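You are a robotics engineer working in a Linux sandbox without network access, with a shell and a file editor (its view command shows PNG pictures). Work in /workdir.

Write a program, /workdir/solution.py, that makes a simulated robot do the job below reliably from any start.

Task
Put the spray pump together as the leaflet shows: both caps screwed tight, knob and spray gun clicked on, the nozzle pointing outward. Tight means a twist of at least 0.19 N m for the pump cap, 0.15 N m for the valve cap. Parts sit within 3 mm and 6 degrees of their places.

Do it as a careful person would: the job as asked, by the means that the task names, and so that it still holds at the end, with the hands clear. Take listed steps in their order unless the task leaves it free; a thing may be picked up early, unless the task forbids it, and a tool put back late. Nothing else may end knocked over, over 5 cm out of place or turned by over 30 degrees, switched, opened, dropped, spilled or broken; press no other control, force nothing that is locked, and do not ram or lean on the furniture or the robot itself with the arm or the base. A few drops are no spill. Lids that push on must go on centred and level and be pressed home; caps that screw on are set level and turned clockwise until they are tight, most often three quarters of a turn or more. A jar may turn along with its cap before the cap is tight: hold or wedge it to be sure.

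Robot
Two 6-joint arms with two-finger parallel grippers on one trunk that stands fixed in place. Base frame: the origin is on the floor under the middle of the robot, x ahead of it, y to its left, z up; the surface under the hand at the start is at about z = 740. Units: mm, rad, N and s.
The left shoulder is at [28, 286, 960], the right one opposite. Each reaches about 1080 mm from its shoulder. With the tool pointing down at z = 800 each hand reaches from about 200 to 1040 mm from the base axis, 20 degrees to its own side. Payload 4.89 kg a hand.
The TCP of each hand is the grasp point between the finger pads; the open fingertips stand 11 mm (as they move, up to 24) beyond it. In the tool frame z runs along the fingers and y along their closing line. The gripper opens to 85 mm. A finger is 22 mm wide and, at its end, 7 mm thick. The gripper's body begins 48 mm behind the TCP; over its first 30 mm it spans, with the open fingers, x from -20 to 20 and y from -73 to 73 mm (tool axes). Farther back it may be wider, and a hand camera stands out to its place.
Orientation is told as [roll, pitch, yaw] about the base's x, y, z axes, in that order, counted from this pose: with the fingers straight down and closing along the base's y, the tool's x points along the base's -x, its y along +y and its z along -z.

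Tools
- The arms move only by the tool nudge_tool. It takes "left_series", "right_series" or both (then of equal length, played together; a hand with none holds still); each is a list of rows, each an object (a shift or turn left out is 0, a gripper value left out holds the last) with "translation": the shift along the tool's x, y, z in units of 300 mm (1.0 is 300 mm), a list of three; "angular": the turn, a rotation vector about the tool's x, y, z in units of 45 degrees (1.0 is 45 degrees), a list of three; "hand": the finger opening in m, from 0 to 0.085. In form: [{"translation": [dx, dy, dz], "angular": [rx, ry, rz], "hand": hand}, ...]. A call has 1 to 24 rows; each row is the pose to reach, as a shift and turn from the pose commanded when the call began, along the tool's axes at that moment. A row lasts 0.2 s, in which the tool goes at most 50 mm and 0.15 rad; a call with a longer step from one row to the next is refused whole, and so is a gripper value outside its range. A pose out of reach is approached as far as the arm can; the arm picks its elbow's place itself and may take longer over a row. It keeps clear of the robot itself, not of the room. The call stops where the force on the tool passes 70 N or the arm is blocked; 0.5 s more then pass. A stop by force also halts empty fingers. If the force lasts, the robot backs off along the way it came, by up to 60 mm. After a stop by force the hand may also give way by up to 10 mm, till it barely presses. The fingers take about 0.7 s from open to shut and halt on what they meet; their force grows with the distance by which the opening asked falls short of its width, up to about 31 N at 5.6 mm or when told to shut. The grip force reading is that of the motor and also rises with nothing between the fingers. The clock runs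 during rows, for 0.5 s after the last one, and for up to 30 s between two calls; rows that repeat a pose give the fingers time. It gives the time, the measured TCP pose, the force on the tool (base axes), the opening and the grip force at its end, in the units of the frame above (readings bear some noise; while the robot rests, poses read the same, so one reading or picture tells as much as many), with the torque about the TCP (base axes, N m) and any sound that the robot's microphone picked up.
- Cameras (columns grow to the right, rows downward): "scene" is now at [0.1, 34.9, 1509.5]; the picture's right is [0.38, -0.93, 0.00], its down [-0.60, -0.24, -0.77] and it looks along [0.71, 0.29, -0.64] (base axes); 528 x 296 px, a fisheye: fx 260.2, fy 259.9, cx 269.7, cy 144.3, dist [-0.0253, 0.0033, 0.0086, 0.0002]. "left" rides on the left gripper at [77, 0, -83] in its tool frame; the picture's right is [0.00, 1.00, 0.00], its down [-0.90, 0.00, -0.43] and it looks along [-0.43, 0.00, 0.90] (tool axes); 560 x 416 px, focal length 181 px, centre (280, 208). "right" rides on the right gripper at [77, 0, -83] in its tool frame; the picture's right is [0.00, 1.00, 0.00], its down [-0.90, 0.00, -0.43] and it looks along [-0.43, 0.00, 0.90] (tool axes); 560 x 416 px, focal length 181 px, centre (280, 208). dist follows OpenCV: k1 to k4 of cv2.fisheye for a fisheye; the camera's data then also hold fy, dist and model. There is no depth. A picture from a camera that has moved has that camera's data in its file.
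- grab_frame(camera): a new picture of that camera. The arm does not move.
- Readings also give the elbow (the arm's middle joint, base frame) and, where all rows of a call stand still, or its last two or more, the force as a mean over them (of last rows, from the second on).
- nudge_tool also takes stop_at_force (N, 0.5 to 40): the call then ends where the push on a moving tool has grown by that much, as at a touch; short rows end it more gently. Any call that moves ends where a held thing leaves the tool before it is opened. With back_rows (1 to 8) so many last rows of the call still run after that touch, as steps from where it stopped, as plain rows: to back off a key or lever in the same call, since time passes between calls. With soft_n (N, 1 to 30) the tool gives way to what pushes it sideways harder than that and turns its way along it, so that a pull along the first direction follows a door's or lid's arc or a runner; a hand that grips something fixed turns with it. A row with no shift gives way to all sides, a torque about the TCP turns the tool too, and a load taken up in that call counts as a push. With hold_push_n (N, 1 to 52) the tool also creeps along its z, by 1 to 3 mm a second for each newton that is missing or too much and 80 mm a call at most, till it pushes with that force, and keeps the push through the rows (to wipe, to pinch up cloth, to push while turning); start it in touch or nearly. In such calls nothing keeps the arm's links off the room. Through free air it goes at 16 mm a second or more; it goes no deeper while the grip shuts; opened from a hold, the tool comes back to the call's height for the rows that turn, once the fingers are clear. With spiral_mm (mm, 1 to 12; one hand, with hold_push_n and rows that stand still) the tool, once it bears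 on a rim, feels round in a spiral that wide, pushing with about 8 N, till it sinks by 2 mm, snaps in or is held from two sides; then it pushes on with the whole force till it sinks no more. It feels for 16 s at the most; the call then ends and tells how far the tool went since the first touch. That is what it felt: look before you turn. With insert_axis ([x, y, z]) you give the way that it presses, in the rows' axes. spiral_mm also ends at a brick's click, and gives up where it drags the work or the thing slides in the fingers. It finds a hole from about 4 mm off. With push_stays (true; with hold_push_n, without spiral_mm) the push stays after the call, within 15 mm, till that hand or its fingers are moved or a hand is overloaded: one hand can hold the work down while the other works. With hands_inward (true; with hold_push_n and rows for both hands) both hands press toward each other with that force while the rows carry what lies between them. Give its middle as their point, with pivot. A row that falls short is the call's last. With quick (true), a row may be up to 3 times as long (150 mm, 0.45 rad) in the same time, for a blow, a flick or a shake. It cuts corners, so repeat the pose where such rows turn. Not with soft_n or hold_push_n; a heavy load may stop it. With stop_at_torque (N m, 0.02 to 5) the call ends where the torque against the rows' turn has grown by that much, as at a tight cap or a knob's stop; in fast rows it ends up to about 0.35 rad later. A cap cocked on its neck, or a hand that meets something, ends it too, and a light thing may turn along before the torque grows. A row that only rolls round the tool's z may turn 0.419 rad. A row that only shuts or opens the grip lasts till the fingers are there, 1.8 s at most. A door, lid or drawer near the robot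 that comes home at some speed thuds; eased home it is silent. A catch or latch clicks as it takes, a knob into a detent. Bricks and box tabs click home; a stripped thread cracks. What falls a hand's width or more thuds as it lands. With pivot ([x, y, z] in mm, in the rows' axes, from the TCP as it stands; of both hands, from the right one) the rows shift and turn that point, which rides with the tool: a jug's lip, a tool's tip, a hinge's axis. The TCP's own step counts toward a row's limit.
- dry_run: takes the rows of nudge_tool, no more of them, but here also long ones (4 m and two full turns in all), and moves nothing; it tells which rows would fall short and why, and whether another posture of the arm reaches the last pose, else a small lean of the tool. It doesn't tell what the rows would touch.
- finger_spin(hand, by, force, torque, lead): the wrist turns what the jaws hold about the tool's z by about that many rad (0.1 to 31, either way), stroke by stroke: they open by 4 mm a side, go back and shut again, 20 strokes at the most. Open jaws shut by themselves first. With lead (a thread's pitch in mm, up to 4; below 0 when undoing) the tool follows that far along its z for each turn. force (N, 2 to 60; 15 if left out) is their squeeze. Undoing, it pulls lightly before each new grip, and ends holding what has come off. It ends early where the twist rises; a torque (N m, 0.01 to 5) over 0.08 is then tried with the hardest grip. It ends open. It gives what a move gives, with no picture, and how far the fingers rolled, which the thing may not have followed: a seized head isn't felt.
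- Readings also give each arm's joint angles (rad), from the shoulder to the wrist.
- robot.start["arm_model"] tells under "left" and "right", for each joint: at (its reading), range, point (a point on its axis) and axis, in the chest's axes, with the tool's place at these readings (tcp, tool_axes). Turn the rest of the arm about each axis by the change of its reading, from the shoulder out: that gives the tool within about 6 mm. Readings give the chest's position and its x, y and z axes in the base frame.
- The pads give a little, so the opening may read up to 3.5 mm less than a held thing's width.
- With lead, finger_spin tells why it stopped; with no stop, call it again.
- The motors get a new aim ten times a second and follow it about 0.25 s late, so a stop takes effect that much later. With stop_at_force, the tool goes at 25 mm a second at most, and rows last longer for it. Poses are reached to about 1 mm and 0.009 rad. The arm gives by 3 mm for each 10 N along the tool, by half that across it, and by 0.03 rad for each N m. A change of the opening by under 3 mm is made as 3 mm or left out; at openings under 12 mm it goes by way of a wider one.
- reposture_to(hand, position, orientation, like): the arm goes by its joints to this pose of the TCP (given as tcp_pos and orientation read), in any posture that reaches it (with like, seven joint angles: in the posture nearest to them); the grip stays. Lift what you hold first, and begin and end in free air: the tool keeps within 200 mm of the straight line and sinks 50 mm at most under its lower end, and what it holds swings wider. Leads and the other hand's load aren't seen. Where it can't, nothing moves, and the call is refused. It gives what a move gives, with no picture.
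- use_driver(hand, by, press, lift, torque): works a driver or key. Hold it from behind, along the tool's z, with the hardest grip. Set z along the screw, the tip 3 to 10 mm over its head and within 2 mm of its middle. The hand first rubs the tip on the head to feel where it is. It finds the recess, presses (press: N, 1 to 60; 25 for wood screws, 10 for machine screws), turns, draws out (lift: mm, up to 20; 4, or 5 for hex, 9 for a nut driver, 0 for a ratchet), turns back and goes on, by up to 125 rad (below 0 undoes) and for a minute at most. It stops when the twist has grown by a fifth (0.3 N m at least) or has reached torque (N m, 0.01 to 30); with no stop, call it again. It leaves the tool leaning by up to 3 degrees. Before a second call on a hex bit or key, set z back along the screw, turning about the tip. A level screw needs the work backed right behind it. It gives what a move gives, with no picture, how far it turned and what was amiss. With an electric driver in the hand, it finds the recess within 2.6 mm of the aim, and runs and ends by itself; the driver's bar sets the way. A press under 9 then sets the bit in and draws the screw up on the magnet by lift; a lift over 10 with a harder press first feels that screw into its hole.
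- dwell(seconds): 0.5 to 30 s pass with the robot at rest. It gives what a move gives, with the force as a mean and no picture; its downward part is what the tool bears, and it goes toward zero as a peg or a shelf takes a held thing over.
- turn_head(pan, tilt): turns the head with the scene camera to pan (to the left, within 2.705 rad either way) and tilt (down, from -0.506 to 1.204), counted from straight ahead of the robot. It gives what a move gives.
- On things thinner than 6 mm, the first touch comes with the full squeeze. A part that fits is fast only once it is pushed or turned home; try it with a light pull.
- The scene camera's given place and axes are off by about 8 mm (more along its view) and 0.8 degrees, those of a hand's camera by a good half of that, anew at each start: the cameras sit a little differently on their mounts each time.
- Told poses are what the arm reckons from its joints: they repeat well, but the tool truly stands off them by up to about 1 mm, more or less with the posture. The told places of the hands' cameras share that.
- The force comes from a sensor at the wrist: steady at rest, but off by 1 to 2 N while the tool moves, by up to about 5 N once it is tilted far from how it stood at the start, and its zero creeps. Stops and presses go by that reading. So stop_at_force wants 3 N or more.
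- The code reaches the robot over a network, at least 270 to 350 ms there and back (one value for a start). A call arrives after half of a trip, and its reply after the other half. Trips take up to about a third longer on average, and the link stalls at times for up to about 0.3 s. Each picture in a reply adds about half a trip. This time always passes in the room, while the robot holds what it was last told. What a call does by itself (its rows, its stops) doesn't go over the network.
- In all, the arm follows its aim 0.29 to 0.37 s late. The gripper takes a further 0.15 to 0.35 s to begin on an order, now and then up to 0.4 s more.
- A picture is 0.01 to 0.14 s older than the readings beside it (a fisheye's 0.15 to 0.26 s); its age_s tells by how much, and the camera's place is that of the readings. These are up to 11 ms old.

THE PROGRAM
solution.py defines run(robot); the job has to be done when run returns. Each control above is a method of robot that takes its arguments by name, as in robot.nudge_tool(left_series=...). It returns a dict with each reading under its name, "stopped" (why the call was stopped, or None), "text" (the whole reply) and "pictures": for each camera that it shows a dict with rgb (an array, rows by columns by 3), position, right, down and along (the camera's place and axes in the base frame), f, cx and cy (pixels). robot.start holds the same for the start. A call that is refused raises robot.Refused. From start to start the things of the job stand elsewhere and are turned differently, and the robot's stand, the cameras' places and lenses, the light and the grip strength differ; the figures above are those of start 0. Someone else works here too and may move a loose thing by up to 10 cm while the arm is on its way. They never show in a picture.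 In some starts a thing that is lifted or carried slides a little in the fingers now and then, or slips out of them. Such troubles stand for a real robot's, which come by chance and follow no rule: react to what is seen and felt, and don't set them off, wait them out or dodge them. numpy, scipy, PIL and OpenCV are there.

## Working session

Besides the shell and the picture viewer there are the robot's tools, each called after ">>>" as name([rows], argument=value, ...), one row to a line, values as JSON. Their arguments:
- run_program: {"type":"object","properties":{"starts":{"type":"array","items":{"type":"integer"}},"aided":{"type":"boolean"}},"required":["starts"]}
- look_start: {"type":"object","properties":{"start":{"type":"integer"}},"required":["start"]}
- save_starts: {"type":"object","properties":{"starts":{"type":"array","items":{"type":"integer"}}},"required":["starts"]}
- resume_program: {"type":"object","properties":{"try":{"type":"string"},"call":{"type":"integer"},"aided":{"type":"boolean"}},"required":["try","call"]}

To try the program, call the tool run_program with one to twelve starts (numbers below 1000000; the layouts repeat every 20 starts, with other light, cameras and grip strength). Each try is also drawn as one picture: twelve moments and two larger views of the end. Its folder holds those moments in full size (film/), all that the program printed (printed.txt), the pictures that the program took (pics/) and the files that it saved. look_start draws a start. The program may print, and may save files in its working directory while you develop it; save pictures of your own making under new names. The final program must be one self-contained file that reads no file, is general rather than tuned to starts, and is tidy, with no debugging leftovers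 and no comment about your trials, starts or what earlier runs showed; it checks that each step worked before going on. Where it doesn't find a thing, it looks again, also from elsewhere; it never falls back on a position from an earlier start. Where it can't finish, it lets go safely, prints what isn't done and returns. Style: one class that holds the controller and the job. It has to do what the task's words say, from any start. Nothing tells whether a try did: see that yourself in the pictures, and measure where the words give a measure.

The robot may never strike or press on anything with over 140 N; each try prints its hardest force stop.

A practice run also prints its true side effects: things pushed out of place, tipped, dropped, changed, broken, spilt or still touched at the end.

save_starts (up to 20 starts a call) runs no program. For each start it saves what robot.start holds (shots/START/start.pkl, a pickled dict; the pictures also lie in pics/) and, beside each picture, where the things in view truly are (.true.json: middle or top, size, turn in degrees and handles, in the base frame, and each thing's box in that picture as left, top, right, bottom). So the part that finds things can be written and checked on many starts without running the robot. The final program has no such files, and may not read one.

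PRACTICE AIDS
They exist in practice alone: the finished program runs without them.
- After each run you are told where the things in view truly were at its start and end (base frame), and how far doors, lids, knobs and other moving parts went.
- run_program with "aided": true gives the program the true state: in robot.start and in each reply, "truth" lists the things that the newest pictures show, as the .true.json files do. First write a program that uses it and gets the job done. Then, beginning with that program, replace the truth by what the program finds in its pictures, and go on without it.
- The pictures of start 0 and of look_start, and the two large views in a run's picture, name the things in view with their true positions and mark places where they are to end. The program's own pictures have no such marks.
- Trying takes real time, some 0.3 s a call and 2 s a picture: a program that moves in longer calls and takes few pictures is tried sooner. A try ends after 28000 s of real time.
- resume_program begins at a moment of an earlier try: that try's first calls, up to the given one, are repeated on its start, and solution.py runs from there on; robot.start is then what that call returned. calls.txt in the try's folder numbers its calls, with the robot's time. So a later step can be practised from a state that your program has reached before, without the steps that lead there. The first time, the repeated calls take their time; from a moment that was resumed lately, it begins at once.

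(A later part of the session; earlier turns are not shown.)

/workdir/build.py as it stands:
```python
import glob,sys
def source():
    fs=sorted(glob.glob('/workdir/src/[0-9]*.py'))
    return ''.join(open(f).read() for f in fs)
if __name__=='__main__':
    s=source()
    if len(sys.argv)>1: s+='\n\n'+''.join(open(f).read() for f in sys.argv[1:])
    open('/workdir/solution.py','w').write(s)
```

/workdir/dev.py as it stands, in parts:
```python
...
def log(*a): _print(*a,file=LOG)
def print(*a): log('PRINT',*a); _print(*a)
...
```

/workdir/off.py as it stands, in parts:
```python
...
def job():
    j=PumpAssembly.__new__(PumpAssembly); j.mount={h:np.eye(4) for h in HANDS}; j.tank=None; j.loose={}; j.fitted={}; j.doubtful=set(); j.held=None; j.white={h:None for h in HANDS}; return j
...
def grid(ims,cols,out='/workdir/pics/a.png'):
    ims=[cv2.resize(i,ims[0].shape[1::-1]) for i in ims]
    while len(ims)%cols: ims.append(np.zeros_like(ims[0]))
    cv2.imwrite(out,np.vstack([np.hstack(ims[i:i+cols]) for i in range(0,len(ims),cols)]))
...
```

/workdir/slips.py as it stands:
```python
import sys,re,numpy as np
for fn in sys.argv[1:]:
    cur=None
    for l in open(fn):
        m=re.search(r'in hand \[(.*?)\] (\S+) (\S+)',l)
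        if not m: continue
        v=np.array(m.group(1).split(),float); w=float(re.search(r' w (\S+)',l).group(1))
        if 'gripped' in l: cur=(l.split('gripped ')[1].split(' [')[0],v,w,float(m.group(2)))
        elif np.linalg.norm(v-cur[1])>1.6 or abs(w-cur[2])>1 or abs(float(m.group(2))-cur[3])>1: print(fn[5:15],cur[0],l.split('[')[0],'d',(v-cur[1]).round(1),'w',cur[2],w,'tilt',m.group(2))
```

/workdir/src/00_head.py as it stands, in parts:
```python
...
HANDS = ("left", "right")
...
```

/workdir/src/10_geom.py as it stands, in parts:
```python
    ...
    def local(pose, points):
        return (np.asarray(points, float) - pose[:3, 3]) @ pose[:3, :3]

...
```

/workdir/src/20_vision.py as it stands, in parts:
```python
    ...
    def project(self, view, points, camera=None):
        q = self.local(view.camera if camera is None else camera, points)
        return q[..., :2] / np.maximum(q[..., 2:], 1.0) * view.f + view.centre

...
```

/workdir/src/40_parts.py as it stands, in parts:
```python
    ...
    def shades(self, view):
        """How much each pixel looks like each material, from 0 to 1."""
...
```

View /workdir/start0/pics/000_scene.png

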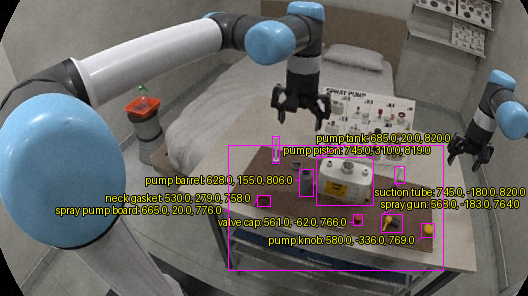

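```bash
cd /workdir && cut -c1-190 runs/011_start6/log.txt | head -230
```

```text
[16 32s]  touch [ 0.7  0.  12.9] F [0.6, 0.5, 1.3]
[16 32s]  height 888.7
[17 34s] cal left [-0.  -0.8  0.7] yaw -0.35 [ 0.7 -0.4  1.9]
[33 67s]  touch [ 0.  -0.1 13.3] F [0.1, 0.3, 0.8]
[33 67s]  height 888.3
[34 69s] cal right [0.4 0.1 0.3] yaw 0.18 [ -1.9   2.1 -14.5]
[47 89s]  search piston 8 merit 0.62 0.60 0.57 [ 61.4 288.8   0. ] err [ 0.8 -0.9  0.9] tilt 0.0/0 3.1s
[47 89s]  search suction tube 8 merit 0.69 0.75 0.51 [  59.3 -198.     0.3] err [0.2 1.2 0.6] tilt 0.9/0 0.3s
[47 89s]  search knob 8 merit 0.87 0.91 0.73 [-116.6 -292.4    0.4] err [-0.3 -0.7  0.7] tilt 0.0/0 2.5s
[47 89s]  search spray gun 8 merit 0.73 0.78 0.63 [   1.1 -346.5   17.9] err [0.8 0.1 2.2] tilt 91.9/90 yaw 74.8/74.0 7.1s
[47 89s]  search valve cap 8 merit 0.89 0.90 0.79 [-143.   -94.7    0.2] err [-1.3 -0.1  0.5] tilt 0.0/0 2.1s
[47 89s]  search gasket 8 merit 0.84 0.85 0.72 [-166.9  205.7    0.1] err [-1.1  0.3  0.4] tilt 0.0/0 2.1s
[47 89s]  search barrel 8 merit 0.79 0.78 0.72 [-127.9   10.1    0.2] err [-0.5 -0.2  0.5] tilt 0.0/0 3.0s
[47 89s]  search pump cap 8 merit 0.82 0.83 0.71 [-164.3  114.    -0.2] err [-1.3  0.6  0.2] tilt 0.0/0 2.4s
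[47 89s]  search relief valve 8 merit 0.60 0.54 0.63 [ 117.1 -320.9   -0. ] err [ 0.5 -0.4  0.3] tilt 0.0/0 6.5s
[47 89s] INSTALL relief valve
[48 121s]  plan relief valve right top 0 yaw -0 [ 0. -0.  0.] room 25.0 open 32
[52 127s]  search relief valve 2 merit 0.69 0.56 0.84 [ 117.7 -320.3   -0. ] err [1.1 0.2 0.3] tilt 0.0/0 0.1s
[56 133s]  take relief valve right w 12.4 [ 0.3 -0.  43.5] err [1.1 0.1 0.3] tilt 0.3/0
[58 136s]  held  1.18 0.87 w 12.4 d [-0.1  0.1 -0.1] 0.1 err [1.3 0.1 0.6] tilt 0.3/0
[61 141s]  held  1.09 0.77 w 12.4 d [-0.   0.  -0.1] 0.1 err [1.7 0.9 0.2] tilt 0.2/0
[61 141s]  tank d [ 0.6 -0.4] err [ 1.  -0.3] yaw 0.2
[63 146s]  feel True foot [ -0.1  66.1 112.4] F [-0.4, -0.2, 0.7] [864.0, 894.0]
[67 151s]  tank d [-0.4 -0. ] err [ 0.5 -0.3] yaw 0.6
[67 151s]  inspect relief valve 112 [  0.9  65.9 111.6] err [ 0.7  0.6 -0.1] tilt 0.1/0 [864.0, 894.0] 0.72 0.58
[67 151s] INSTALL valve cap
[67 151s]  plan valve cap right top 0 yaw 30 [-0.  0.  0.] room 22.9 open 47.6
[71 157s]  search valve cap 2 merit 0.98 0.96 0.92 [-142.4  -93.2    0.2] err [ 0.1 -0.   0.5] tilt 0.0/0 0.1s
[75 165s]  take valve cap right w 27.9 [-0.1 -0.  32.6] err [ 0.3 -0.2  0.5] tilt 0.1/0
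[77 167s]  held  1.23 0.85 w 27.9 d [-0.3  0.1 -0.2] 0.1 err [0.8 0.8 0.5] tilt 0.2/0
[80 172s]  held  1.21 0.84 w 27.9 d [-0.1  0.  -0. ] 0.1 err [0.2 0.5 0.5] tilt 0.0/0
[80 172s]  tank d [-0.3 -0.3] err [ 0.2 -0.6] yaw 0.5
[84 180s]  feel True foot [  0.1  66.1 121.9] F [-0.1, 0.4, 1.0] [874.0, 902.0]
[88 186s]  tank d [ 0.7 -1.1] err [ 0.9 -0.7] yaw 0.3
[88 186s]  inspect valve cap 121.5 [  0.2  66.4 121.2] err [ 0.7 -0.2 -0.5] tilt 0.1/0 [874.0, 902.0] 0.88 0.79
[94 197s]  press 6 {}  F [-0.4, 0.5, 2.9]
  !! 95 227.7 fingers rolled: 7.994
  !! 96 263.2 the twist at the wrist rose to the torque asked for
  !! 96 263.2 fingers rolled: 4.695
[101 272s]  touch [ 0.1  0.1 11.9] F [-0.1, -0.1, 0.9]
[101 272s]  height 897.9
[104 276s]  tank d [1.8 0.8] err [0.7 0.1] yaw 0.1
[104 276s]  inspect valve cap 118 [ -1.2  66.4 118.9] err [0.3 0.4 1.2] tilt 0.4/0 [870.0, 898.0] 0.90 0.82
[104 276s] INSTALL gasket
[105 280s]  plan gasket left top 0 yaw 0 [ 0.  0. -0.] room 25.0 open 25.2
[109 286s]  search gasket 1 merit 0.42 NONE   0.8s
[109 286s]  REPLAN gasket 2
[114 293s]  search gasket 2 merit 0.98 0.95 0.96 [-111.6  196.2    0. ] err [-0.3 -1.   0.4] tilt 0.0/0 0.7s
[114 293s]  plan gasket left top 0 yaw -0 [-0. -0.  0.] room 25.0 open 25.2
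[118 300s]  search gasket 2 merit 0.94 0.90 0.92 [-111.3  196.3    0.2] err [-0.  -0.9  0.5] tilt 0.0/0 0.1s
[122 306s]  take gasket left w 9.6 [  0.1 -19.2  29.4] err [-0.  -0.6  0.5] tilt 0.1/1
[124 309s]  held  1.12 0.77 w 9.6 d [-0.6 -0.7 -0.1] 1.5 err [ 0.2 -0.8  0.5] tilt 1.6/1
[127 314s]  held SLID 1.01 0.74 w 9.6 d [-1.2 -0.3  1.3] 2.3 err [ 1.7 -1.7 -0.6] tilt 2.7/1
[127 314s]  tank d [-0.7 -1.3] err [-0.  -1.2] yaw -0.5
[129 316s]  held  1.05 0.71 w 9.6 d [ 0.  -0.  -0.1] 0.5 err [ 0.6 -2.3 -1.2] tilt 0.4/4
[129 316s]  tank d [-0.1  0. ] err [-0.1 -1.2] yaw -0.7
[132 322s]  feel False foot [  0.5  -0.2 128.4] F [1.2, 0.4, 2.1] [879.0, 895.0]
[136 327s]  tank d [-1.2 -0.7] err [ 0.7 -1. ] yaw 0.2
[136 327s]  inspect gasket 128 [  0.3  -0.3 126.8] err [ 1.  -1.2 -0.8] tilt 0.2/0 [880.0, 892.0] 0.70 0.87
[136 327s] INSTALL barrel
[136 327s]  plan barrel left top 0 yaw -30 [ 0.  0. -0.] room 25.0 open 56.8
[140 332s]  search barrel 2 merit 0.86 0.88 0.72 [-127.8   12.5    0.3] err [-0.2 -0.8  0.6] tilt 0.0/0 0.1s
[144 339s]  take barrel left w 36.3 [ -1.9   0.  124.1] err [-0.1 -0.8  0.6] tilt 0.2/0
[146 341s]  held  1.07 0.74 w 36.3 d [ 0.1 -0.4  0.2] 0.1 err [ 0.2 -1.1  0.7] tilt 0.4/1
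[148 344s]  held  1.12 0.82 w 36.3 d [0.1 0.3 0.1] 0.2 err [-0.  -1.3  0.8] tilt 0.2/0
[148 344s]  tank d [-0.1  0.1] err [ 0.6 -0.9] yaw -0.1
[153 357s]  feel True foot [ 0.2 -0.3 44.2] F [0.6, -0.4, -0.7] [796.0, 904.0]
[157 362s]  tank d [ 0.1 -0.2] err [ 0.7 -1. ] yaw 0.2
[157 362s]  inspect barrel 44 [ 0.2  0.2 43.8] err [ 0.8 -0.8  0.1] tilt 0.1/0 [796.0, 904.0] 0.80 0.45
[157 362s] INSTALL piston
[157 362s]  plan piston left top 0 yaw -0 [ 0. -0.  0.] room 25.0 open 32.2
[161 368s]  search piston 2 merit 0.81 0.76 0.82 [ 60.4 292.1  -0. ] err [ 0.2 -0.8  0.8] tilt 0.0/0 0.2s
[165 375s]  take piston left w 12.1 [ -0.4  -0.  134.1] err [ 0.2 -1.  -0.2] tilt 0.3/0
[167 377s]  held  0.95 0.63 w 12.1 d [0.4 0.2 0.1] 0.3 err [ 0.1 -0.8  0.6] tilt 0.1/0
[169 381s]  held  0.87 0.56 w 12.1 d [0.5 0.2 0.1] 0.3 err [-1.  -1.   0.2] tilt 0.4/0
[169 381s]  tank d [-0.6  0.3] err [ 0.1 -0.7] yaw -0.0
[173 393s]  feel True foot [-0.9  0.2 47.8] F [0.0, 0.1, 1.1] [800.0, 935.0]
[177 398s]  tank d [-0.  -0.5] err [ 0.1 -1.3] yaw -0.2
[177 398s]  inspect piston 47.7 [ 0.1  0.9 47.7] err [0.2 0.6 0.5] tilt 0.0/0 [800.0, 935.0] 0.71 0.39
   inspect:1273 < inspect:1433 < install:1329 < install:1441
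PRINT piston: it does not sit in its place
[177 398s] INSTALL piston
[181 403s]  search piston 2 merit 0.66 0.72 0.70 [-0.1 -0.1 47.7] err [-0.  -0.3  0.6] tilt 0.0/0 0.2s
[183 405s]  tank d [0.1 0.1] err [ 0.2 -1.1] yaw 0.0
[183 405s]  inspect piston 47.7 [-0.5 -0.3 48. ] err [-0.1 -0.3  0.8] tilt 0.2/0 [800.0, 935.0] 0.82 0.54
[183 405s] INSTALL pump cap
[183 405s]  plan pump cap left top 0 yaw -15 [-0.  0.  0.] room 25.0 open 76.6
[187 411s]  search pump cap 2 merit 0.78 0.82 0.63 [-162.8  115.2   -0.2] err [ 0.4 -1.   0.1] tilt 0.0/0 0.1s
[191 419s]  take pump cap left w 56.7 [ 0.1  0.  36.2] err [ 0.4 -0.1  0.1] tilt 0.0/0
[193 422s]  held SLID 1.02 0.72 w 56.7 d [-1.1 -0.4  1.2] 1.8 err [ 2.6 -1.  -1.3] tilt 1.8/0
[196 426s]  held  1.06 0.73 w 56.7 d [-0.  -0.  -0.1] 0.1 err [ 1.4 -2.5 -1.2] tilt 0.3/2
[196 426s]  tank d [-0.2  0.1] err [-0.  -1.1] yaw -0.1
[200 437s]  feel True foot [  0.4  -0.3 121.6] F [1.0, 0.6, 0.8] [875.0, 915.0]
[204 442s]  tank d [-0.1  0.2] err [-0.1 -0.9] yaw -0.0
[204 442s]  inspect pump cap 122.5 [  0.6  -0.  121.4] err [ 0.2 -0.9 -0.2] tilt 0.8/0 [874.0, 914.0] 0.92 0.82
[210 454s]  press 6 {}  F [0.6, 3.5, 2.2]
  !! 211 483.8 fingers rolled: 7.994
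  !! 212 519.1 the twist at the wrist rose to the torque asked for
  !! 212 519.1 fingers rolled: 4.346
[217 529s]  touch [-0.1  0.4 12.3] F [0.5, 0.6, 0.8]
[217 529s]  height 908.9
[222 535s]  tank d [0.1 0.8] err [ 0.  -1.1] yaw 0.4
[222 535s]  inspect pump cap 116 [  0.8   0.5 115.2] err [ 0.5 -0.7 -0.5] tilt 0.8/0 [868.0, 908.0] 0.89 0.76
[222 535s] INSTALL knob
[223 539s]  plan knob right top 0 yaw 15 [ 0. -0.  0.] room 25.0 open 61.4
[227 544s]  search knob 2 merit 0.95 0.95 0.87 [-116.4 -288.9    0.4] err [0.4 0.3 0.7] tilt 0.0/0 0.1s
[231 552s]  take knob right w 41.5 [ 0.1 -0.  35.9] err [0.3 0.3 0.7] tilt 0.1/0
[233 554s]  held  1.18 0.82 w 41.5 d [-0.2  0.2 -0.1] 0.2 err [1.  0.4 1. ] tilt 0.2/0
[235 558s]  held  1.19 0.82 w 41.5 d [0.  0.1 0.1] 0.2 err [1.3 0.4 1.4] tilt 0.4/0
[235 558s]  tank d [0.4 1.4] err [0.4 0.3] yaw 0.8
[238 565s]  feel True foot [ -0.2  -0.3 170.6] F [0.2, 0.1, 1.2] [922.0, 956.0]
  !! 239 566.6 heard: snap
[240 568s]  press 22 {} [  0.4   0.3 169. ] F [0.1, 0.5, 6.2]
[244 574s]  tank d [-0.1 -0.1] err [0.4 0.2] yaw 0.8
[244 574s]  inspect knob 169 [ -0.3   0.2 169.1] err [0.1 0.4 0.4] tilt 0.2/0 [921.0, 955.0] 0.71 0.95
[244 574s] INSTALL suction tube
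[244 574s]  plan suction tube right top 0 yaw 15 [ 0.9 -0.1  0. ] room 25.0 open 32.8
[248 579s]  search suction tube 2 merit 0.89 0.90 0.80 [  58.3 -199.2   -0. ] err [0.9 0.5 0.3] tilt 0.6/0 0.3s
[252 586s]  take suction tube right w 12.4 [  0.6   0.  148.1] err [0.8 0.7 0.3] tilt 0.6/0
[254 588s]  held  0.97 0.75 w 12.4 d [ 0.7 -0.5 -0.2] 0.4 err [0.3 0.3 0.1] tilt 0.2/0
[256 591s]  held  1.03 0.80 w 12.4 d [ 0.  -0.1 -0. ] 0.2 err [0.7 0.1 0.5] tilt 0.3/1
[256 591s]  tank d [-0.2 -0.2] err [ 0.1 -0.1] yaw 0.8
[261 606s]  feel True foot [ -0.3 -65.8  14.1] F [0.2, 0.1, 1.1] [766.0, 902.0]
[265 611s]  tank d [-0.5  0.8] err [-0.4  0.7] yaw 1.4
[265 611s]  inspect suction tube 13 [  0.1 -66.8  13.6] err [ 0.3 -0.  -0.1] tilt 0.1/0 [766.0, 902.0] 0.60 1.00
[265 611s] INSTALL spray gun
[265 611s]  plan spray gun right foot 90 yaw -16 [ 0.5  1.9 -0. ] room 25.0 open 49.6
[269 618s]  search spray gun 2 merit 0.84 0.85 0.82 [  -5.5 -345.7   18.5] err [0.5 0.1 2.2] tilt 91.7/90 yaw 74.5/74.0 0.1s
[273 625s]  take spray gun right w 30.4 [14.2  0.  14.2] err [-0.5  0.   2.2] tilt 91.7/90 yaw 74.4/74.0
  !! 274 626.7 stopped in row 4 (right hand): the held thing left the tool; the commanded pose is now the measured one
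   check_held:869 < move:818 < go:826 < install:1318 < install:1441
PRINT spray gun: it slipped out of the fingers
[274 627s] INSTALL spray gun
[279 633s]  search spray gun 2 merit 0.89 0.88 0.90 [ -20.2 -342.8   16.8] err [-0.8  0.2  0.8] tilt 91.4/90 yaw 71.9/72.0 3.7s
[279 633s]  plan spray gun right foot 90 yaw -18 [ 0.4  1.3 -0. ] room 25.0 open 49.6
[283 642s]  search spray gun 2 merit 0.84 0.85 0.81 [ -19.6 -342.2   17.8] err [-0.3  0.7  1.2] tilt 91.1/90 yaw 72.2/72.0 0.1s
[287 650s]  take spray gun right w 30.4 [14.6 -0.  14.9] err [-0.4 -0.4  1.2] tilt 91.1/90 yaw 72.3/72.0
[289 652s]  held  1.16 0.80 w 30.4 d [-0.1  0.  -0.4] 0.8 err [-0.3  0.   1.6] tilt 91.8/90 yaw 72.5/72.0
[289 652s]  handover [ -30.  -289.8   89.5] cost 0.9 0 [ 0.   0.  53.2] giver [45.4  0.  -0. ] 101 taker [-45.4  -0.    0. ] 27 0.4s
  !! 290 655.9 stopped in row 9 (right hand): the held thing left the tool; the commanded pose is now the measured one
  !! 290 655.9 heard: thud
   check_held:869 < move:818 < go:826 < travel:929 < hand_over:1151 < install:1321 < install:1441
PRINT spray gun: it slipped out of the fingers
[290 656s] INSTALL spray gun
[294 661s]  search spray gun 2 merit 0.86 0.86 0.86 [  53.5 -234.2   16.5] err [-0.8  0.3  0.5] tilt 90.7/90 yaw 139.6/139.0 4.9s
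[294 661s]  plan spray gun right foot -90 yaw 50 [ 0.5 -0.4  0. ] room 16.6 open 49.6
[298 672s]  search spray gun 2 merit 0.81 0.78 0.86 [  54.5 -234.8   16.8] err [ 0.1 -0.2  1.5] tilt 90.4/90 yaw 139.6/139.0 0.1s
[302 680s]  take spray gun right w 30.4 [-13.9  -0.   15.2] err [-0.8 -0.2  1.5] tilt 90.4/90 yaw 139.6/139.0
[304 682s]  held  1.16 0.83 w 30.4 d [-0.7  0.3  0.3] 0.1 err [0.6 0.4 0.6] tilt 90.3/90 yaw 139.6/139.0
[304 682s]  handover [ -29.7 -289.3   88.7] cost 0.7 0 [ 0.   0.  53.2] giver [44.9 -0.   0. ] -79 taker [-44.9  -0.    0. ] 27 0.2s
  !! 306 690.7 stopped in row 5 (right hand): the held thing left the tool; the commanded pose is now the measured one
  !! 306 690.7 heard: thud
   check_held:869 < move:818 < go:826 < travel:930 < hand_over:1151 < install:1321 < install:1441
PRINT spray gun: it slipped out of the fingers
[306 691s] INSTALL spray gun
[311 699s]  search spray gun 2 merit 0.86 0.86 0.86 [   2.  -139.4   16.5] err [-0.7  0.2  0. ] tilt 90.4/90 yaw -24.9/-26.0 4.5s
[311 699s]  plan spray gun right foot -90 yaw 65 [ 0.4 -0.2  0. ] room 4.6 open 49.6
[315 711s]  search spray gun 2 merit 0.80 0.77 0.84 [   3.3 -140.    17.2] err [ 0.7 -0.5  1.9] tilt 90.3/90 yaw -25.2/-26.0 0.2s
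[319 719s]  take spray gun right w 30.4 [-13.9   0.   14.6] err [ 0.4 -0.3  1.8] tilt 90.3/90 yaw -25.0/-25.0
[321 721s]  held  1.13 0.77 w 30.4 d [-0.7  0.1  0.8] 0.2 err [0.8 0.2 1. ] tilt 90.1/90 yaw -25.1/-25.0
[321 721s]  handover [ -29.8 -289.5   88.8] cost 0.7 0 [ 0.   0.  53.2] giver [44.9  0.  -0. ] -79 taker [-44.9  -0.    0. ] 27 0.3s
[326 732s]  held  1.15 0.79 w 30.4 d [0.1 0.1 0.3] 0.5 err [-0.1 -1.5  0.7] tilt 44.1/44 yaw 170.2/170.0
[333 748s]  take spray gun left w 30.4 [-0.2  0.  52.9] err [-0.   0.5 -0.7] tilt 44.2/44 yaw 169.5/170.0
[339 763s]  held  1.02 0.67 w 30.4 d [-0.4 -0.6 -0.4] 0.1 err [ 0.1 -0.3  0.4] tilt 0.1/0 yaw -88.1/-88.0
[339 763s]  tank d [-0.4  0.5] err [-0.8  1.2] yaw 1.0
[341 769s]  feel False foot [  1.  -66.2 120.1] F [0.8, 0.1, -1.1] [872.0, 933.0]
  !! 342 770.8 heard: snap
[343 772s]  press 22 {} [  1.2 -66.9 116.3] F [0.4, -2.4, 2.0]
[347 778s]  tank d [ 0.7 -1. ] err [-0.1  0.2] yaw 1.0
[347 778s]  inspect spray gun 122 [ -0.7 -65.6 122. ] err [-0.3  0.1  5.8] tilt 0.0/0 yaw -89.0/-89.0 [868.0, 929.0] 0.64 0.70
   inspect:1273 < inspect:1433 < install:1329 < install:1441
PRINT spray gun: it does not sit in its place
[347 778s] INSTALL spray gun
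[352 787s]  search spray gun 2 merit 0.70 0.73 0.54 [ -0.6 -65.7 122.9] err [ 0.2 -0.   6.7] tilt 0.0/0 yaw -87.3/-89.0 0.1s
[352 787s]  plan spray gun right top 0 yaw -60 [ 0. -0.  0.] room 9.6 open 50.5
[356 793s]  search spray gun 2 merit 0.76 0.75 0.70 [ -0.9 -63.7 122.8] err [-0.3  2.   6.6] tilt 0.0/0 yaw -88.0/-89.0 0.2s
[360 801s]  take spray gun right w 30.7 [ 0.3 -0.  53.1] err [-0.6  1.8  6.6] tilt 0.0/0 yaw -88.0/-89.0
[362 803s]  held SLID 0.94 0.73 w 30.7 d [-6.6  0.5  9.7] 9.2 err [-1.3  2.2  6.1] tilt 9.0/9 yaw -83.9/-83.0
[366 808s]  held SLID 1.09 0.91 w 30.7 d [-20.2   0.3  -3.1] 23.0 err [ 1.7 -0.9  4.2] tilt 23.1/19 yaw -89.9/-90.0
[366 808s]  tank d [0. 0.] err [-14.1  33.2] yaw 1.0
[368 811s]  held SLID 1.07 0.82 w 30.7 d [-9.4 -0.1 -1.8] 11.6 err [ 0.4  0.9 -5.8] tilt 11.6/21 yaw -89.5/-90.0
[368 811s]  tank d [0. 0.] err [-13.1  38.2] yaw 1.0
[370 814s]  held  1.05 0.71 w 30.7 d [0.4 0.1 0.3] 0.2 err [-0.7  3.5 -7.2] tilt 0.4/14 yaw -88.9/-90.0
[370 814s]  tank d [0. 0.] err [-9.1 24.2] yaw 1.0
[374 822s]  feel True foot [ -1.  -66.3 143.5] F [-1.6, -1.2, -0.7] [896.0, 970.0]
  !! 375 828.5 stopped in row 4 (right hand): it sank and bears again, or is held from two sides; the commanded pose is now the measured one
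  !! 375 828.5 the right tool went since the first touch: [-3.7, -1.8, -6.3]
[376 830s]  press 9 {'spiral_mm': 3} [ -3.4 -66.7 137.7] F [0.8, 0.1, -2.1]
[377 831s]  feel True foot [ -3.7 -66.7 137.5] F [0.7, -0.1, -1.2] [889.0, 963.0]
  !! 378 848.6 the right tool went since the first touch: [-1.2, -1.6, -2.7]
[379 850s]  press 9 {'spiral_mm': 3} [ -4.8 -67.2 134.6] F [2.4, -2.0, 1.8]
[380 851s]  feel True foot [ -5.5 -66.5 134.9] F [1.3, -0.9, -0.5] [887.0, 960.0]
  !! 381 868.9 the right tool went since the first touch: [0.0, -1.6, -0.3]
[382 870s]  press 9 {'spiral_mm': 3} [ -5.5 -64.6 135.7] F [2.7, 2.3, 2.1]
[384 872s]  held SLID 1.03 0.77 w 30.7 d [-11.   -0.4 -17.8] 22.6 err [ 1.1 -1.4 -1.6] tilt 18.3/20 yaw -83.9/-84.0
[384 872s]  tank d [0. 0.] err [-6.1 34.2] yaw 1.0
[386 875s]  held  1.08 0.76 w 30.7 d [ 0.3  0.3 -0.1] 0.4 err [ 1.2 -0.8 -1.7] tilt 0.5/2 yaw -89.0/-89.0
[386 875s]  tank d [0. 0.] err [-1.1  3.2] yaw 1.0
[390 883s]  feel True foot [ -0.8 -66.6 131.3] F [0.9, 0.0, -1.7] [884.0, 948.0]
  !! 391 900.9 the right tool went since the first touch: [0.2, -0.2, -1.1]
[392 902s]  press 9 {'spiral_mm': 4} [ -0.  -66.3 130.5] F [0.5, 2.5, 1.4]
[394 904s]  held  1.11 0.78 w 30.7 d [0.3 0.2 0. ] 0.3 err [ 1.7 -0.8 -1.5] tilt 0.1/3 yaw -89.8/-90.0
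[394 904s]  tank d [0. 0.] err [-0.1  5.2] yaw 1.0
[398 913s]  feel True foot [  0.  -66.8 133.5] F [0.6, 0.6, -2.0] [886.0, 950.0]
  !! 399 930.2 the right tool went since the first touch: [-1.8, 5.9, -4.8]
[400 932s]  press 9 {'spiral_mm': 5} [ -1.5 -60.3 128.8] F [3.6, 0.7, 1.8]
[401 933s]  feel True foot [ -2.1 -60.3 128.9] F [2.1, 0.6, -1.5] [881.0, 945.0]
  !! 402 939.1 stopped in row 4 (right hand): it sank and bears again, or is held from two sides; the commanded pose is now the measured one
  !! 402 939.1 the right tool went since the first touch: [1.4, -4.1, -13.4]
[403 940s]  press 9 {'spiral_mm': 5} [ -1.7 -61.2 116.2] F [0.4, -0.1, -2.1]
[404 942s]  feel False foot [ -1.1 -61.6 119.8] F [0.6, -0.2, -2.8] [873.0, 934.0]
[406 945s]  press 22 {} [ -1.2 -61.9 115.4] F [0.7, -1.3, -0.8]
[408 948s]  press 32 {} [ -1.  -62.  115.2] F [1.3, 0.0, -2.7]
[410 952s]  press 42 {} [ -1.1 -61.8 115. ] F [1.1, 0.1, -2.5]
   click_on:1247 < install:1324 < install:1441
PRINT spray gun: it did not click
  !! 413 958.5 stopped in row 5 (right hand): the force on the tool passed its limit at 70 N (the readings are from after the stop); the commanded pose is now the measured one
PRINT putting it down: the right hand did not get where it was sent
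[413 958s] INSTALL spray gun
   survey:753 < recall:1070 < pick:1028 < install:1315 < install:1441
PRINT spray gun: it was not found
  !! 468 1046.6 stopped in row 5 (right hand): the force on the tool passed its limit at 97 N (the readings are from after the stop); the commanded pose is now the measured one
PRINT putting it down: the right hand did not get where it was sent
PRINT Not done: spray gun
[470 1050s] END
```

```bash
cd /workdir && for s in 1 2 5; do echo "=== $s"; grep -E "search|PRINT|INSTALL|!!|REPLAN|SLID|plan|take" runs/011_start$s/log.txt | cut -c1-150 | head -52; done
```

```text
=== 1
[47 92s]  search piston 8 merit 0.76 0.71 0.77 [ 60.  290.5  -0.2] err [-1.2  0.2  0.3] tilt 0.0/0 0.5s
[47 92s]  search suction tube 8 merit 0.83 0.84 0.74 [  59.9 -198.6    0.3] err [-0.7  0.3  0.2] tilt 0.6/0 0.2s
[47 92s]  search knob 8 merit 0.93 0.94 0.81 [-101.7 -332.4    0.5] err [-1.1 -1.   0.5] tilt 0.0/0 2.4s
[47 92s]  search spray gun 8 merit 0.85 0.88 0.80 [  -5.8 -333.9   17. ] err [-0.5 -0.4  0.9] tilt 90.7/90 yaw -65.7/-66.0 6.6s
[47 92s]  search valve cap 8 merit 0.92 0.90 0.89 [-106.5 -169.6    0.3] err [-1.1 -1.2  0.3] tilt 0.0/0 2.4s
[47 92s]  search gasket 8 merit 0.95 0.93 0.89 [-138.7 -108.3    0.6] err [-1.4 -1.   0.6] tilt 0.0/0 2.5s
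[47 92s]  search barrel 8 merit 0.42 NONE   2.2s
[47 92s]  search pump cap 8 merit 0.86 0.85 0.79 [-156.4  169.5   -0.1] err [-1.5 -0.1 -0.1] tilt 0.0/0 2.3s
[47 92s]  search relief valve 8 merit 0.65 0.60 0.66 [  -4.9 -235.7    0. ] err [-0.4 -1.1  0. ] tilt 0.0/0 2.2s
[47 92s] INSTALL relief valve
[48 118s]  plan relief valve right top 0 yaw -15 [-0.  0.  0.] room 20.7 open 32
[50 120s]  search barrel 1 merit 0.42 NONE   0.5s
[52 124s]  search valve cap 1 merit 0.45 0.32 0.68 [-106.  -172.4    0.7] err [-0.6 -1.9  0.5] tilt 8.5/0 0.9s
[52 124s]  search barrel 1 merit 0.42 NONE   0.2s
[52 124s]  search relief valve 2 merit 0.74 0.63 0.85 [  -4.7 -235.2    0. ] err [-0.2 -0.7  0. ] tilt 0.0/0 0.1s
[56 132s]  take relief valve right w 12.4 [ 0.6 -0.  43.6] err [-0.3 -0.8  0. ] tilt 0.2/1
[68 153s] INSTALL valve cap
[68 153s]  plan valve cap right top 0 yaw -15 [-8.5 -0.   0. ] room 17.7 open 47.6
[70 157s]  search barrel 1 merit 0.52 0.72 0.07 [-325.2 -362.5  -12. ] err [-155.9 -678.9  -12. ] tilt 0.0/0 0.3s
[72 161s]  search valve cap 2 merit 0.95 0.95 0.87 [-107.1 -168.8   -0.5] err [-0.8 -0.4 -0.5] tilt 2.0/0 0.1s
[76 168s]  take valve cap right w 27.6 [ 1.1  0.  32.7] err [-0.6  0.2 -1.6] tilt 2.0/1
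[81 176s]  held SLID 1.08 0.78 w 27.6 d [-2.7  0.7 -0.4] 3.8 err [ 1.8  2.8 -4.3] tilt 3.7/1
  !! 88 204.7 the right tool went since the first touch: [-1.2, 1.4, 0.5]
  !! 96 234.4 the right tool went since the first touch: [-0.1, -0.3, 0.4]
[99 238s]  held SLID 1.14 0.80 w 27.6 d [ 0.3  0.  -0.5] 0.3 err [ 0.6  3.6 -3.2] tilt 0.5/3
  !! 106 252.5 stopped in row 4 (right hand): it sank and bears again, or is held from two sides; the commanded pose is now the measured one
  !! 106 252.5 the right tool went since the first touch: [0.9, -0.1, -6.6]
  !! 119 304.4 fingers rolled: 7.994
  !! 120 340.9 the twist at the wrist rose to the torque asked for
  !! 120 340.9 fingers rolled: 4.59
[128 354s] INSTALL gasket
[128 354s]  plan gasket right top 0 yaw 45 [-0.  0.  0.] room 25.0 open 25.2
[132 361s]  search gasket 2 merit 0.93 0.90 0.91 [-140.7 -106.4    0.5] err [-0.8 -0.4  0.5] tilt 0.0/0 0.1s
[136 368s]  take gasket right w 9.6 [  0.3 -19.2  28.4] err [ 0.1 -0.4 -0.5] tilt 0.2/4
[147 386s] INSTALL barrel
[147 386s]  plan barrel right top 0 yaw 15 [ 0. -0.  0.] room 25.0 open 56.8
[151 393s]  search barrel 2 merit 0.69 0.92 0.18 [-326.9 -361.1  -12. ] err [-154.9 -679.2  -12. ] tilt 0.0/0 0.1s
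[157 404s]  plan barrel right top 0 yaw -15 [ 0. -0.  0.] room 25.0 open 56.8
[162 411s]  search barrel 2 merit 0.67 0.87 0.22 [-327.1 -360.4  -12. ] err [-155.  -678.4  -12. ] tilt 0.0/0 0.1s
[168 421s]  plan barrel right top 0 yaw 45 [-0.  0.  0.] room 25.0 open 56.8
[173 428s]  search barrel 2 merit 0.74 0.96 0.23 [-326.3 -360.3  -12. ] err [-154.3 -678.4  -12. ] tilt 0.0/0 0.1s
[179 439s]  plan barrel right top 0 yaw -45 [-0.  0.  0.] room 25.0 open 56.8
[184 447s]  search barrel 2 merit 0.65 0.83 0.24 [-327.2 -358.5  -12. ] err [-155.2 -676.6  -12. ] tilt 0.0/0 0.1s
[190 458s]  plan barrel right top 0 yaw 75 [-0.  0.  0.] room 25.0 open 56.8
[195 467s]  search barrel 2 merit 0.67 0.89 0.18 [-327.4 -358.4  -12. ] err [-155.4 -676.5  -12. ] tilt 0.0/0 0.1s
[201 477s]  plan barrel right top 0 yaw -75 [-0.  0.  0.] room 25.0 open 56.8
[204 484s]  search barrel 1 merit 0.55 0.71 0.17 [-325.1 -358.6  -12. ] err [-153.1 -676.7  -12. ] tilt 0.0/0 2.5s
[206 489s]  search barrel 2 merit 0.55 0.70 0.27 [-256.9 -502.7    6.4] err [ -88.1 -766.3  -45.3] tilt 87.6/0 3.0s
[206 489s]  REPLAN barrel 2
[206 489s]  plan barrel right foot -90 yaw -85 [ 1.1 15.2 -0. ] room 25.0 open 54
[209 496s]  search barrel 1 merit 0.42 NONE   0.2s
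[209 496s]  REPLAN barrel 1
=== 2
[47 86s]  search piston 8 merit 0.74 0.71 0.71 [ 59.7 289.2  -0. ] err [-1.5 -0.5  1.1] tilt 0.0/0 0.6s
[47 86s]  search suction tube 8 merit 0.69 0.76 0.49 [  57.1 -202.1   -0. ] err [-1.2 -0.9  0.7] tilt 0.8/0 0.2s
[47 86s]  search knob 8 merit 0.86 0.91 0.68 [  33.  -259.8    0.2] err [-0.4 -0.7  0.9] tilt 0.0/0 2.8s
[47 86s]  search spray gun 8 merit 0.74 0.82 0.60 [  73.9 -338.3   15.7] err [ 0.5 -0.2  1.1] tilt 90.1/90 yaw 45.6/45.0 7.2s
[47 86s]  search valve cap 8 merit 0.89 0.92 0.73 [-136.2 -137.1   -0.2] err [-1.2 -0.8  0.4] tilt 0.0/0 2.3s
[47 86s]  search gasket 8 merit 0.95 0.93 0.91 [-125.6  207.    -0.2] err [-1.4 -0.6  0.5] tilt 0.0/0 2.5s
[47 86s]  search barrel 8 merit 0.78 0.80 0.64 [-128.4  -18.7   -0.1] err [-1.  -0.4  0.5] tilt 0.0/0 3.0s
[47 86s]  search pump cap 8 merit 0.79 0.80 0.69 [-155.1   88.    -0. ] err [-1.2 -0.8  0.6] tilt 0.0/0 2.5s
[47 86s]  search relief valve 8 merit 0.67 0.67 0.66 [-160.    82.5    5.5] err [-205.6  399.7    5.6] tilt 16.7/0 8.3s
[47 86s] INSTALL relief valve
   plan_grasp:997 < plan_grasp:1408 < pick:1031 < install:1315 < install:1441
PRINT relief valve: there is no room to grasp it
[47 86s] INSTALL relief valve
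   plan_grasp:997 < plan_grasp:1408 < pick:1031 < install:1315 < install:1441
PRINT relief valve: there is no room to grasp it
[47 86s] INSTALL relief valve
   plan_grasp:997 < plan_grasp:1408 < pick:1031 < install:1315 < install:1441
PRINT relief valve: there is no room to grasp it
[47 86s] INSTALL relief valve
   plan_grasp:997 < plan_grasp:1408 < pick:1031 < install:1315 < install:1441
PRINT relief valve: there is no room to grasp it
[47 86s] INSTALL relief valve
   plan_grasp:997 < plan_grasp:1408 < pick:1031 < install:1315 < install:1441
PRINT relief valve: there is no room to grasp it
[47 86s] INSTALL relief valve
   plan_grasp:997 < plan_grasp:1408 < pick:1031 < install:1315 < install:1441
PRINT relief valve: there is no room to grasp it
PRINT Not done: relief valve, valve cap, gasket, barrel, piston, pump cap, knob, suction tube, spray gun
=== 5
[47 89s]  search piston 8 merit 0.57 0.56 0.48 [ 61.1 290.5   0.2] err [-1.1  0.8  0.8] tilt 0.0/0 3.1s
[47 89s]  search suction tube 8 merit 0.74 0.76 0.61 [  59.6 -198.6    0.1] err [-0.4  1.   0.2] tilt 0.6/0 0.2s
[47 89s]  search knob 8 merit 0.88 0.94 0.68 [ -30.2 -318.8    0.4] err [-0.4 -1.   0.4] tilt 0.0/0 2.8s
[47 89s]  search spray gun 8 merit 0.78 0.82 0.70 [  48.  -297.4   16.4] err [-1.   0.5  0.6] tilt 90.5/90 yaw 99.1/99.0 7.8s
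[47 89s]  search valve cap 8 merit 0.87 0.93 0.69 [-150.6 -236.8   -0. ] err [-1.2 -0.6  0. ] tilt 0.0/0 2.3s
[47 89s]  search gasket 8 merit 0.87 0.89 0.75 [ 25.3 230.5   0.2] err [-1.6  0.6  0.3] tilt 0.0/0 2.9s
[47 89s]  search barrel 8 merit 0.76 0.87 0.46 [126.4 347.2  -0. ] err [-2.   0.8  0. ] tilt 0.0/0 3.0s
[47 89s]  search pump cap 8 merit 0.63 0.78 0.34 [-154.     4.4   39.8] err [-1.8 -0.4 -0.1] tilt 180.0/0 2.7s
[47 89s]  search relief valve 8 merit 0.57 0.56 0.51 [  -9.3 -210.9    0.1] err [-1.1  0.1  0.2] tilt 0.0/0 7.3s
[47 89s] INSTALL relief valve
[48 123s]  plan relief valve right top 0 yaw -30 [-0.  0.  0.] room 13.6 open 32
[50 125s]  search relief valve 1 merit 0.54 0.36 0.80 [  -8.6 -211.1   -0. ] err [-0.3 -0.1  0.1] tilt 0.0/0 2.9s
[50 125s]  REPLAN relief valve 1
[50 125s]  plan relief valve right top 0 yaw -30 [ 0.  0. -0.] room 13.4 open 32
[52 130s]  search relief valve 1 merit 0.60 0.54 0.70 [  81.4 -277.9    3.1] err [ 84.5 -61.1   1. ] tilt 31.1/0 4.0s
[52 130s]  REPLAN relief valve 1
[52 130s]  plan relief valve right top -25 yaw 95 [  3.6 -21.2   0. ] room 1.9 open 32
[54 141s]  search relief valve 1 merit 0.76 0.68 0.90 [  -6.5 -222.4   28.4] err [-0.7 -5.4 -0.1] tilt 154.1/0 4.4s
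[54 141s]  REPLAN relief valve 1
[54 141s]  plan relief valve right foot -30 yaw -41 [  4.9 -13.6   0. ] room 15.9 open 32
[56 151s]  search relief valve 1 merit 0.57 0.43 0.76 [  -9.4 -211.7    0. ] err [-1.1 -0.7  0.1] tilt 0.0/0 3.1s
[56 151s]  REPLAN relief valve 1
[56 151s]  plan relief valve right top 0 yaw -30 [ 0.  0. -0.] room 14.3 open 32
[58 156s]  search relief valve 1 merit 0.58 0.58 0.58 [  72.4 -283.5    3.3] err [ 81.5 -64.2   1.1] tilt 31.8/0 4.1s
[58 156s]  REPLAN relief valve 1
   plan_grasp:997 < plan_grasp:1408 < pick:1031 < install:1315 < install:1441
PRINT relief valve: there is no room to grasp it
[58 156s] INSTALL relief valve
   plan_grasp:997 < plan_grasp:1408 < pick:1031 < install:1315 < install:1441
PRINT relief valve: there is no room to grasp it
[58 156s] INSTALL relief valve
   plan_grasp:997 < plan_grasp:1408 < pick:1031 < install:1315 < install:1441
PRINT relief valve: there is no room to grasp it
[58 156s] INSTALL relief valve
   plan_grasp:997 < plan_grasp:1408 < pick:1031 < install:1315 < install:1441
PRINT relief valve: there is no room to grasp it
[58 156s] INSTALL relief valve
   plan_grasp:997 < plan_grasp:1408 < pick:1031 < install:1315 < install:1441
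PRINT relief valve: there is no room to grasp it
[58 156s] INSTALL relief valve
   plan_grasp:997 < plan_grasp:1408 < pick:1031 < install:1315 < install:1441
PRINT relief valve: there is no room to grasp it
PRINT Not done: relief valve, valve cap, gasket, barrel, piston, pump cap, knob, suction tube, spray gun
```

```bash
cd /workdir && cat >> off.py <<'EOF'
def load(f):
    v,st,T=pickle.load(open(f,'rb')); j=job(); vars(j).update(st); j.readings={h+'_grip_width':85 for h in HANDS}
    v=Record(**v); v.rgb=v.rgb.astype(np.float32); v.log=cv2.GaussianBlur(np.log(v.rgb+14),(0,0),0.6); v.shades=None; v.T=T; v.name=f
    return j,v
def loadall(run,pat):
    r=[load(f) for f in sorted(glob.glob(f'/workdir/runs/{run}/{pat}.pkl'))]
    j=r[-1][0]
    for _,v in r: v.camera=v.told@j.mount[v.hand]
    return j,[v for _,v in r]
def crop(j,v,p,half=40,sc=5,img=None):
    c=j.project(v,np.array(p,float)).round().astype(int).clip(0,[559,415])
    im=v.rgb[...,::-1].astype(np.uint8) if img is None else np.dstack([np.uint8(img*255)]*3) if img.ndim==2 else np.uint8(img*255)
    im=cv2.copyMakeBorder(im,300,300,300,300,0)[c[1]+300-half:c[1]+300+half,c[0]+300-half:c[0]+300+half]
    im=cv2.resize(im,None,fx=sc,fy=sc,interpolation=cv2.INTER_CUBIC)
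    if img is None: im=(255*(im/255.)**0.7).astype(np.uint8)
    return cv2.rotate(im,cv2.ROTATE_180)
EOF
cat > t5.py <<'EOF'
from off import *
ims=[]
for run,pat in (('011_start5','0050*'),('011_start5','0054*'),('011_start6','0052*'),('011_start1','0055*')):
    j,vs=loadall(run,pat); v=vs[0]; c=v.T['relief valve']['centre']; s=j.shades(v)
    ims+=[crop(j,v,c,24,6),crop(j,v,c,24,6,np.dstack([s['white'],s['grey'],s['brass']]))]
j,vs=loadall('011_start1','00[34]*survey'); c=vs[-1].T['pump barrel']['centre']; print(j.local(j.tank,c))
for v in vs[:2]:
    s=j.shades(v); ims+=[crop(j,v,c,72,2),crop(j,v,c,72,2,np.dstack([s['white'],s['grey'],s['brass']]))]
grid(ims,4)
EOF
python3 t5.py
```

```text
[-166.71  314.68   54.01]
```

View /workdir/pics/a.png

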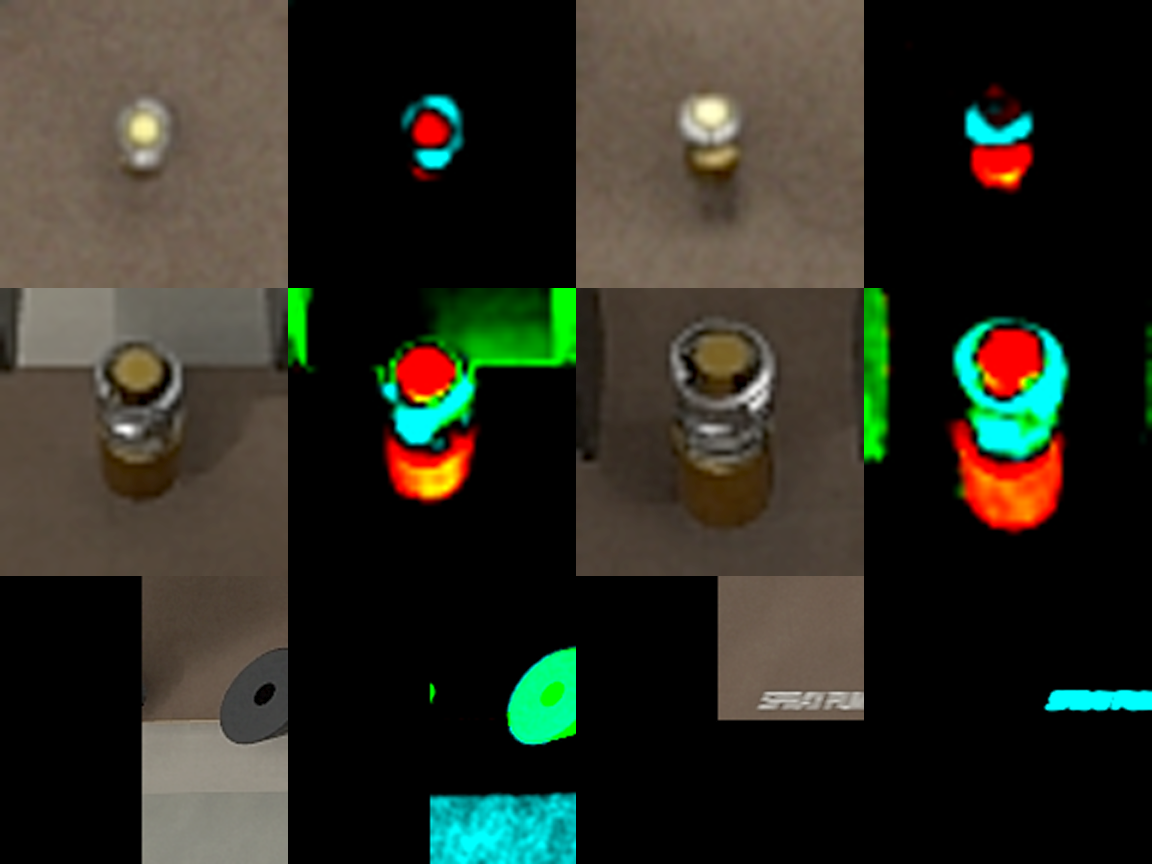

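```bash
cd /workdir && python3 slips.py runs/00[3-9]*/printed.txt runs/010*/printed.txt 2>&1 | head -40; grep -l "left the tool" runs/*/printed.txt runs/*/log.txt; grep -h -i -E "moved|slid|slip" runs/*/calls.txt | head
```

```text
runs/009_start4/log.txt
runs/010_start1/log.txt
runs/011_start6/log.txt
```

```bash
cd /workdir && sed -n '/INSTALL valve cap/,/INSTALL gasket/p' runs/011_start1/log.txt | cut -c1-160; tail -5 runs/011_start6/calls.txt | cut -c1-300; sed -n '270,276p' runs/011_start6/calls.txt | cut -c1-300
```

```text
[68 153s] INSTALL valve cap
[68 153s]  plan valve cap right top 0 yaw -15 [-8.5 -0.   0. ] room 17.7 open 47.6
[70 157s]  search barrel 1 merit 0.52 0.72 0.07 [-325.2 -362.5  -12. ] err [-155.9 -678.9  -12. ] tilt 0.0/0 0.3s
[72 161s]  search valve cap 2 merit 0.95 0.95 0.87 [-107.1 -168.8   -0.5] err [-0.8 -0.4 -0.5] tilt 2.0/0 0.1s
[76 168s]  take valve cap right w 27.6 [ 1.1  0.  32.7] err [-0.6  0.2 -1.6] tilt 2.0/1
[78 171s]  held  1.21 0.82 w 27.6 d [-0.2 -0.4 -0.2] 0.2 err [-0.4 -0.3 -1. ] tilt 1.9/2
[81 176s]  held SLID 1.08 0.78 w 27.6 d [-2.7  0.7 -0.4] 3.8 err [ 1.8  2.8 -4.3] tilt 3.7/1
[81 176s]  tank d [ 0.1 -0.2] err [ 0.1 -0.6] yaw 0.6
[83 178s]  held  1.14 0.76 w 27.6 d [ 0.1 -0.  -0.1] 0.2 err [ 1.9  3.  -3.7] tilt 0.0/3
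[83 178s]  tank d [-0.2  0.2] err [-0.1 -0.4] yaw 0.5
[87 187s]  feel True foot [  0.3  66.6 125.3] F [-0.5, 0.0, 1.2] [881.0, 910.0]
  !! 88 204.7 the right tool went since the first touch: [-1.2, 1.4, 0.5]
[89 206s]  press 9 {'spiral_mm': 3} [ -0.6  68.  125.6] F [0.4, -2.2, 4.8]
[91 208s]  held  1.10 0.72 w 27.6 d [ 0.1  0.1 -0.1] 0.2 err [ 1.9  2.9 -4.3] tilt 0.4/3
[91 208s]  tank d [-0.1  1. ] err [-0.3 -0.3] yaw -0.1
[95 217s]  feel True foot [  0.3  66.1 125.5] F [-0.5, -0.4, 1.5] [880.0, 911.0]
  !! 96 234.4 the right tool went since the first touch: [-0.1, -0.3, 0.4]
[97 236s]  press 9 {'spiral_mm': 4} [  0.1  65.9 125.7] F [1.2, -0.7, 2.5]
[99 238s]  held SLID 1.14 0.80 w 27.6 d [ 0.3  0.  -0.5] 0.3 err [ 0.6  3.6 -3.2] tilt 0.5/3
[99 238s]  tank d [0.7 0.6] err [-0.5 -0.7] yaw 0.4
[101 240s]  held  1.11 0.72 w 27.6 d [ 0.1  0.  -0.1] 0.1 err [ 1.7  2.3 -3.4] tilt 0.6/3
[101 240s]  tank d [ 0.4 -0.3] err [-0.1 -0.9] yaw 0.2
[105 249s]  feel True foot [  0.9  66.6 125. ] F [-0.9, 1.5, 0.9] [880.0, 910.0]
  !! 106 252.5 stopped in row 4 (right hand): it sank and bears again, or is held from two sides; the commanded pose is now the measured one
  !! 106 252.5 the right tool went since the first touch: [0.9, -0.1, -6.6]
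[107 254s]  press 9 {'spiral_mm': 5} [  0.3  65.7 118.1] F [-1.6, -0.6, 1.1]
[108 255s]  feel False foot [  0.6  66.5 118.4] F [-0.9, -1.1, 0.0] [874.0, 902.0]
[112 261s]  tank d [ 0.5 -2. ] err [-0.6 -0.9] yaw 1.3
[112 261s]  inspect valve cap 121.5 [  0.4  66.9 119.6] err [ 0.3  0.  -2.5] tilt 0.2/0 [874.0, 902.0] 0.98 0.83
[118 274s]  press 6 {}  F [-1.0, -0.6, 2.6]
  !! 119 304.4 fingers rolled: 7.994
  !! 120 340.9 the twist at the wrist rose to the torque asked for
  !! 120 340.9 fingers rolled: 4.59
[125 350s]  touch [-0.2  0.4 11.9] F [-0.3, -0.3, 1.2]
[125 350s]  height 897.7
[128 354s]  tank d [0.4 0.3] err [-0.2 -0.6] yaw 0.6
[128 354s]  inspect valve cap 118 [ -1.   66.2 118. ] err [-0.9 -0.5  0. ] tilt 0.3/0 [870.0, 898.0] 0.96 0.82
[128 354s] INSTALL gasket
466 1042.7 s nudge_tool
467 1044.9 s nudge_tool
468 1046.6 s nudge_tool
469 1048.1 s nudge_tool
470 1050.1 s nudge_tool
270 619.8 s nudge_tool
271 622.3 s nudge_tool
272 622.6 s grab_frame
273 625.2 s nudge_tool
274 626.7 s nudge_tool
275 628.4 s nudge_tool
276 630.1 s nudge_tool
```

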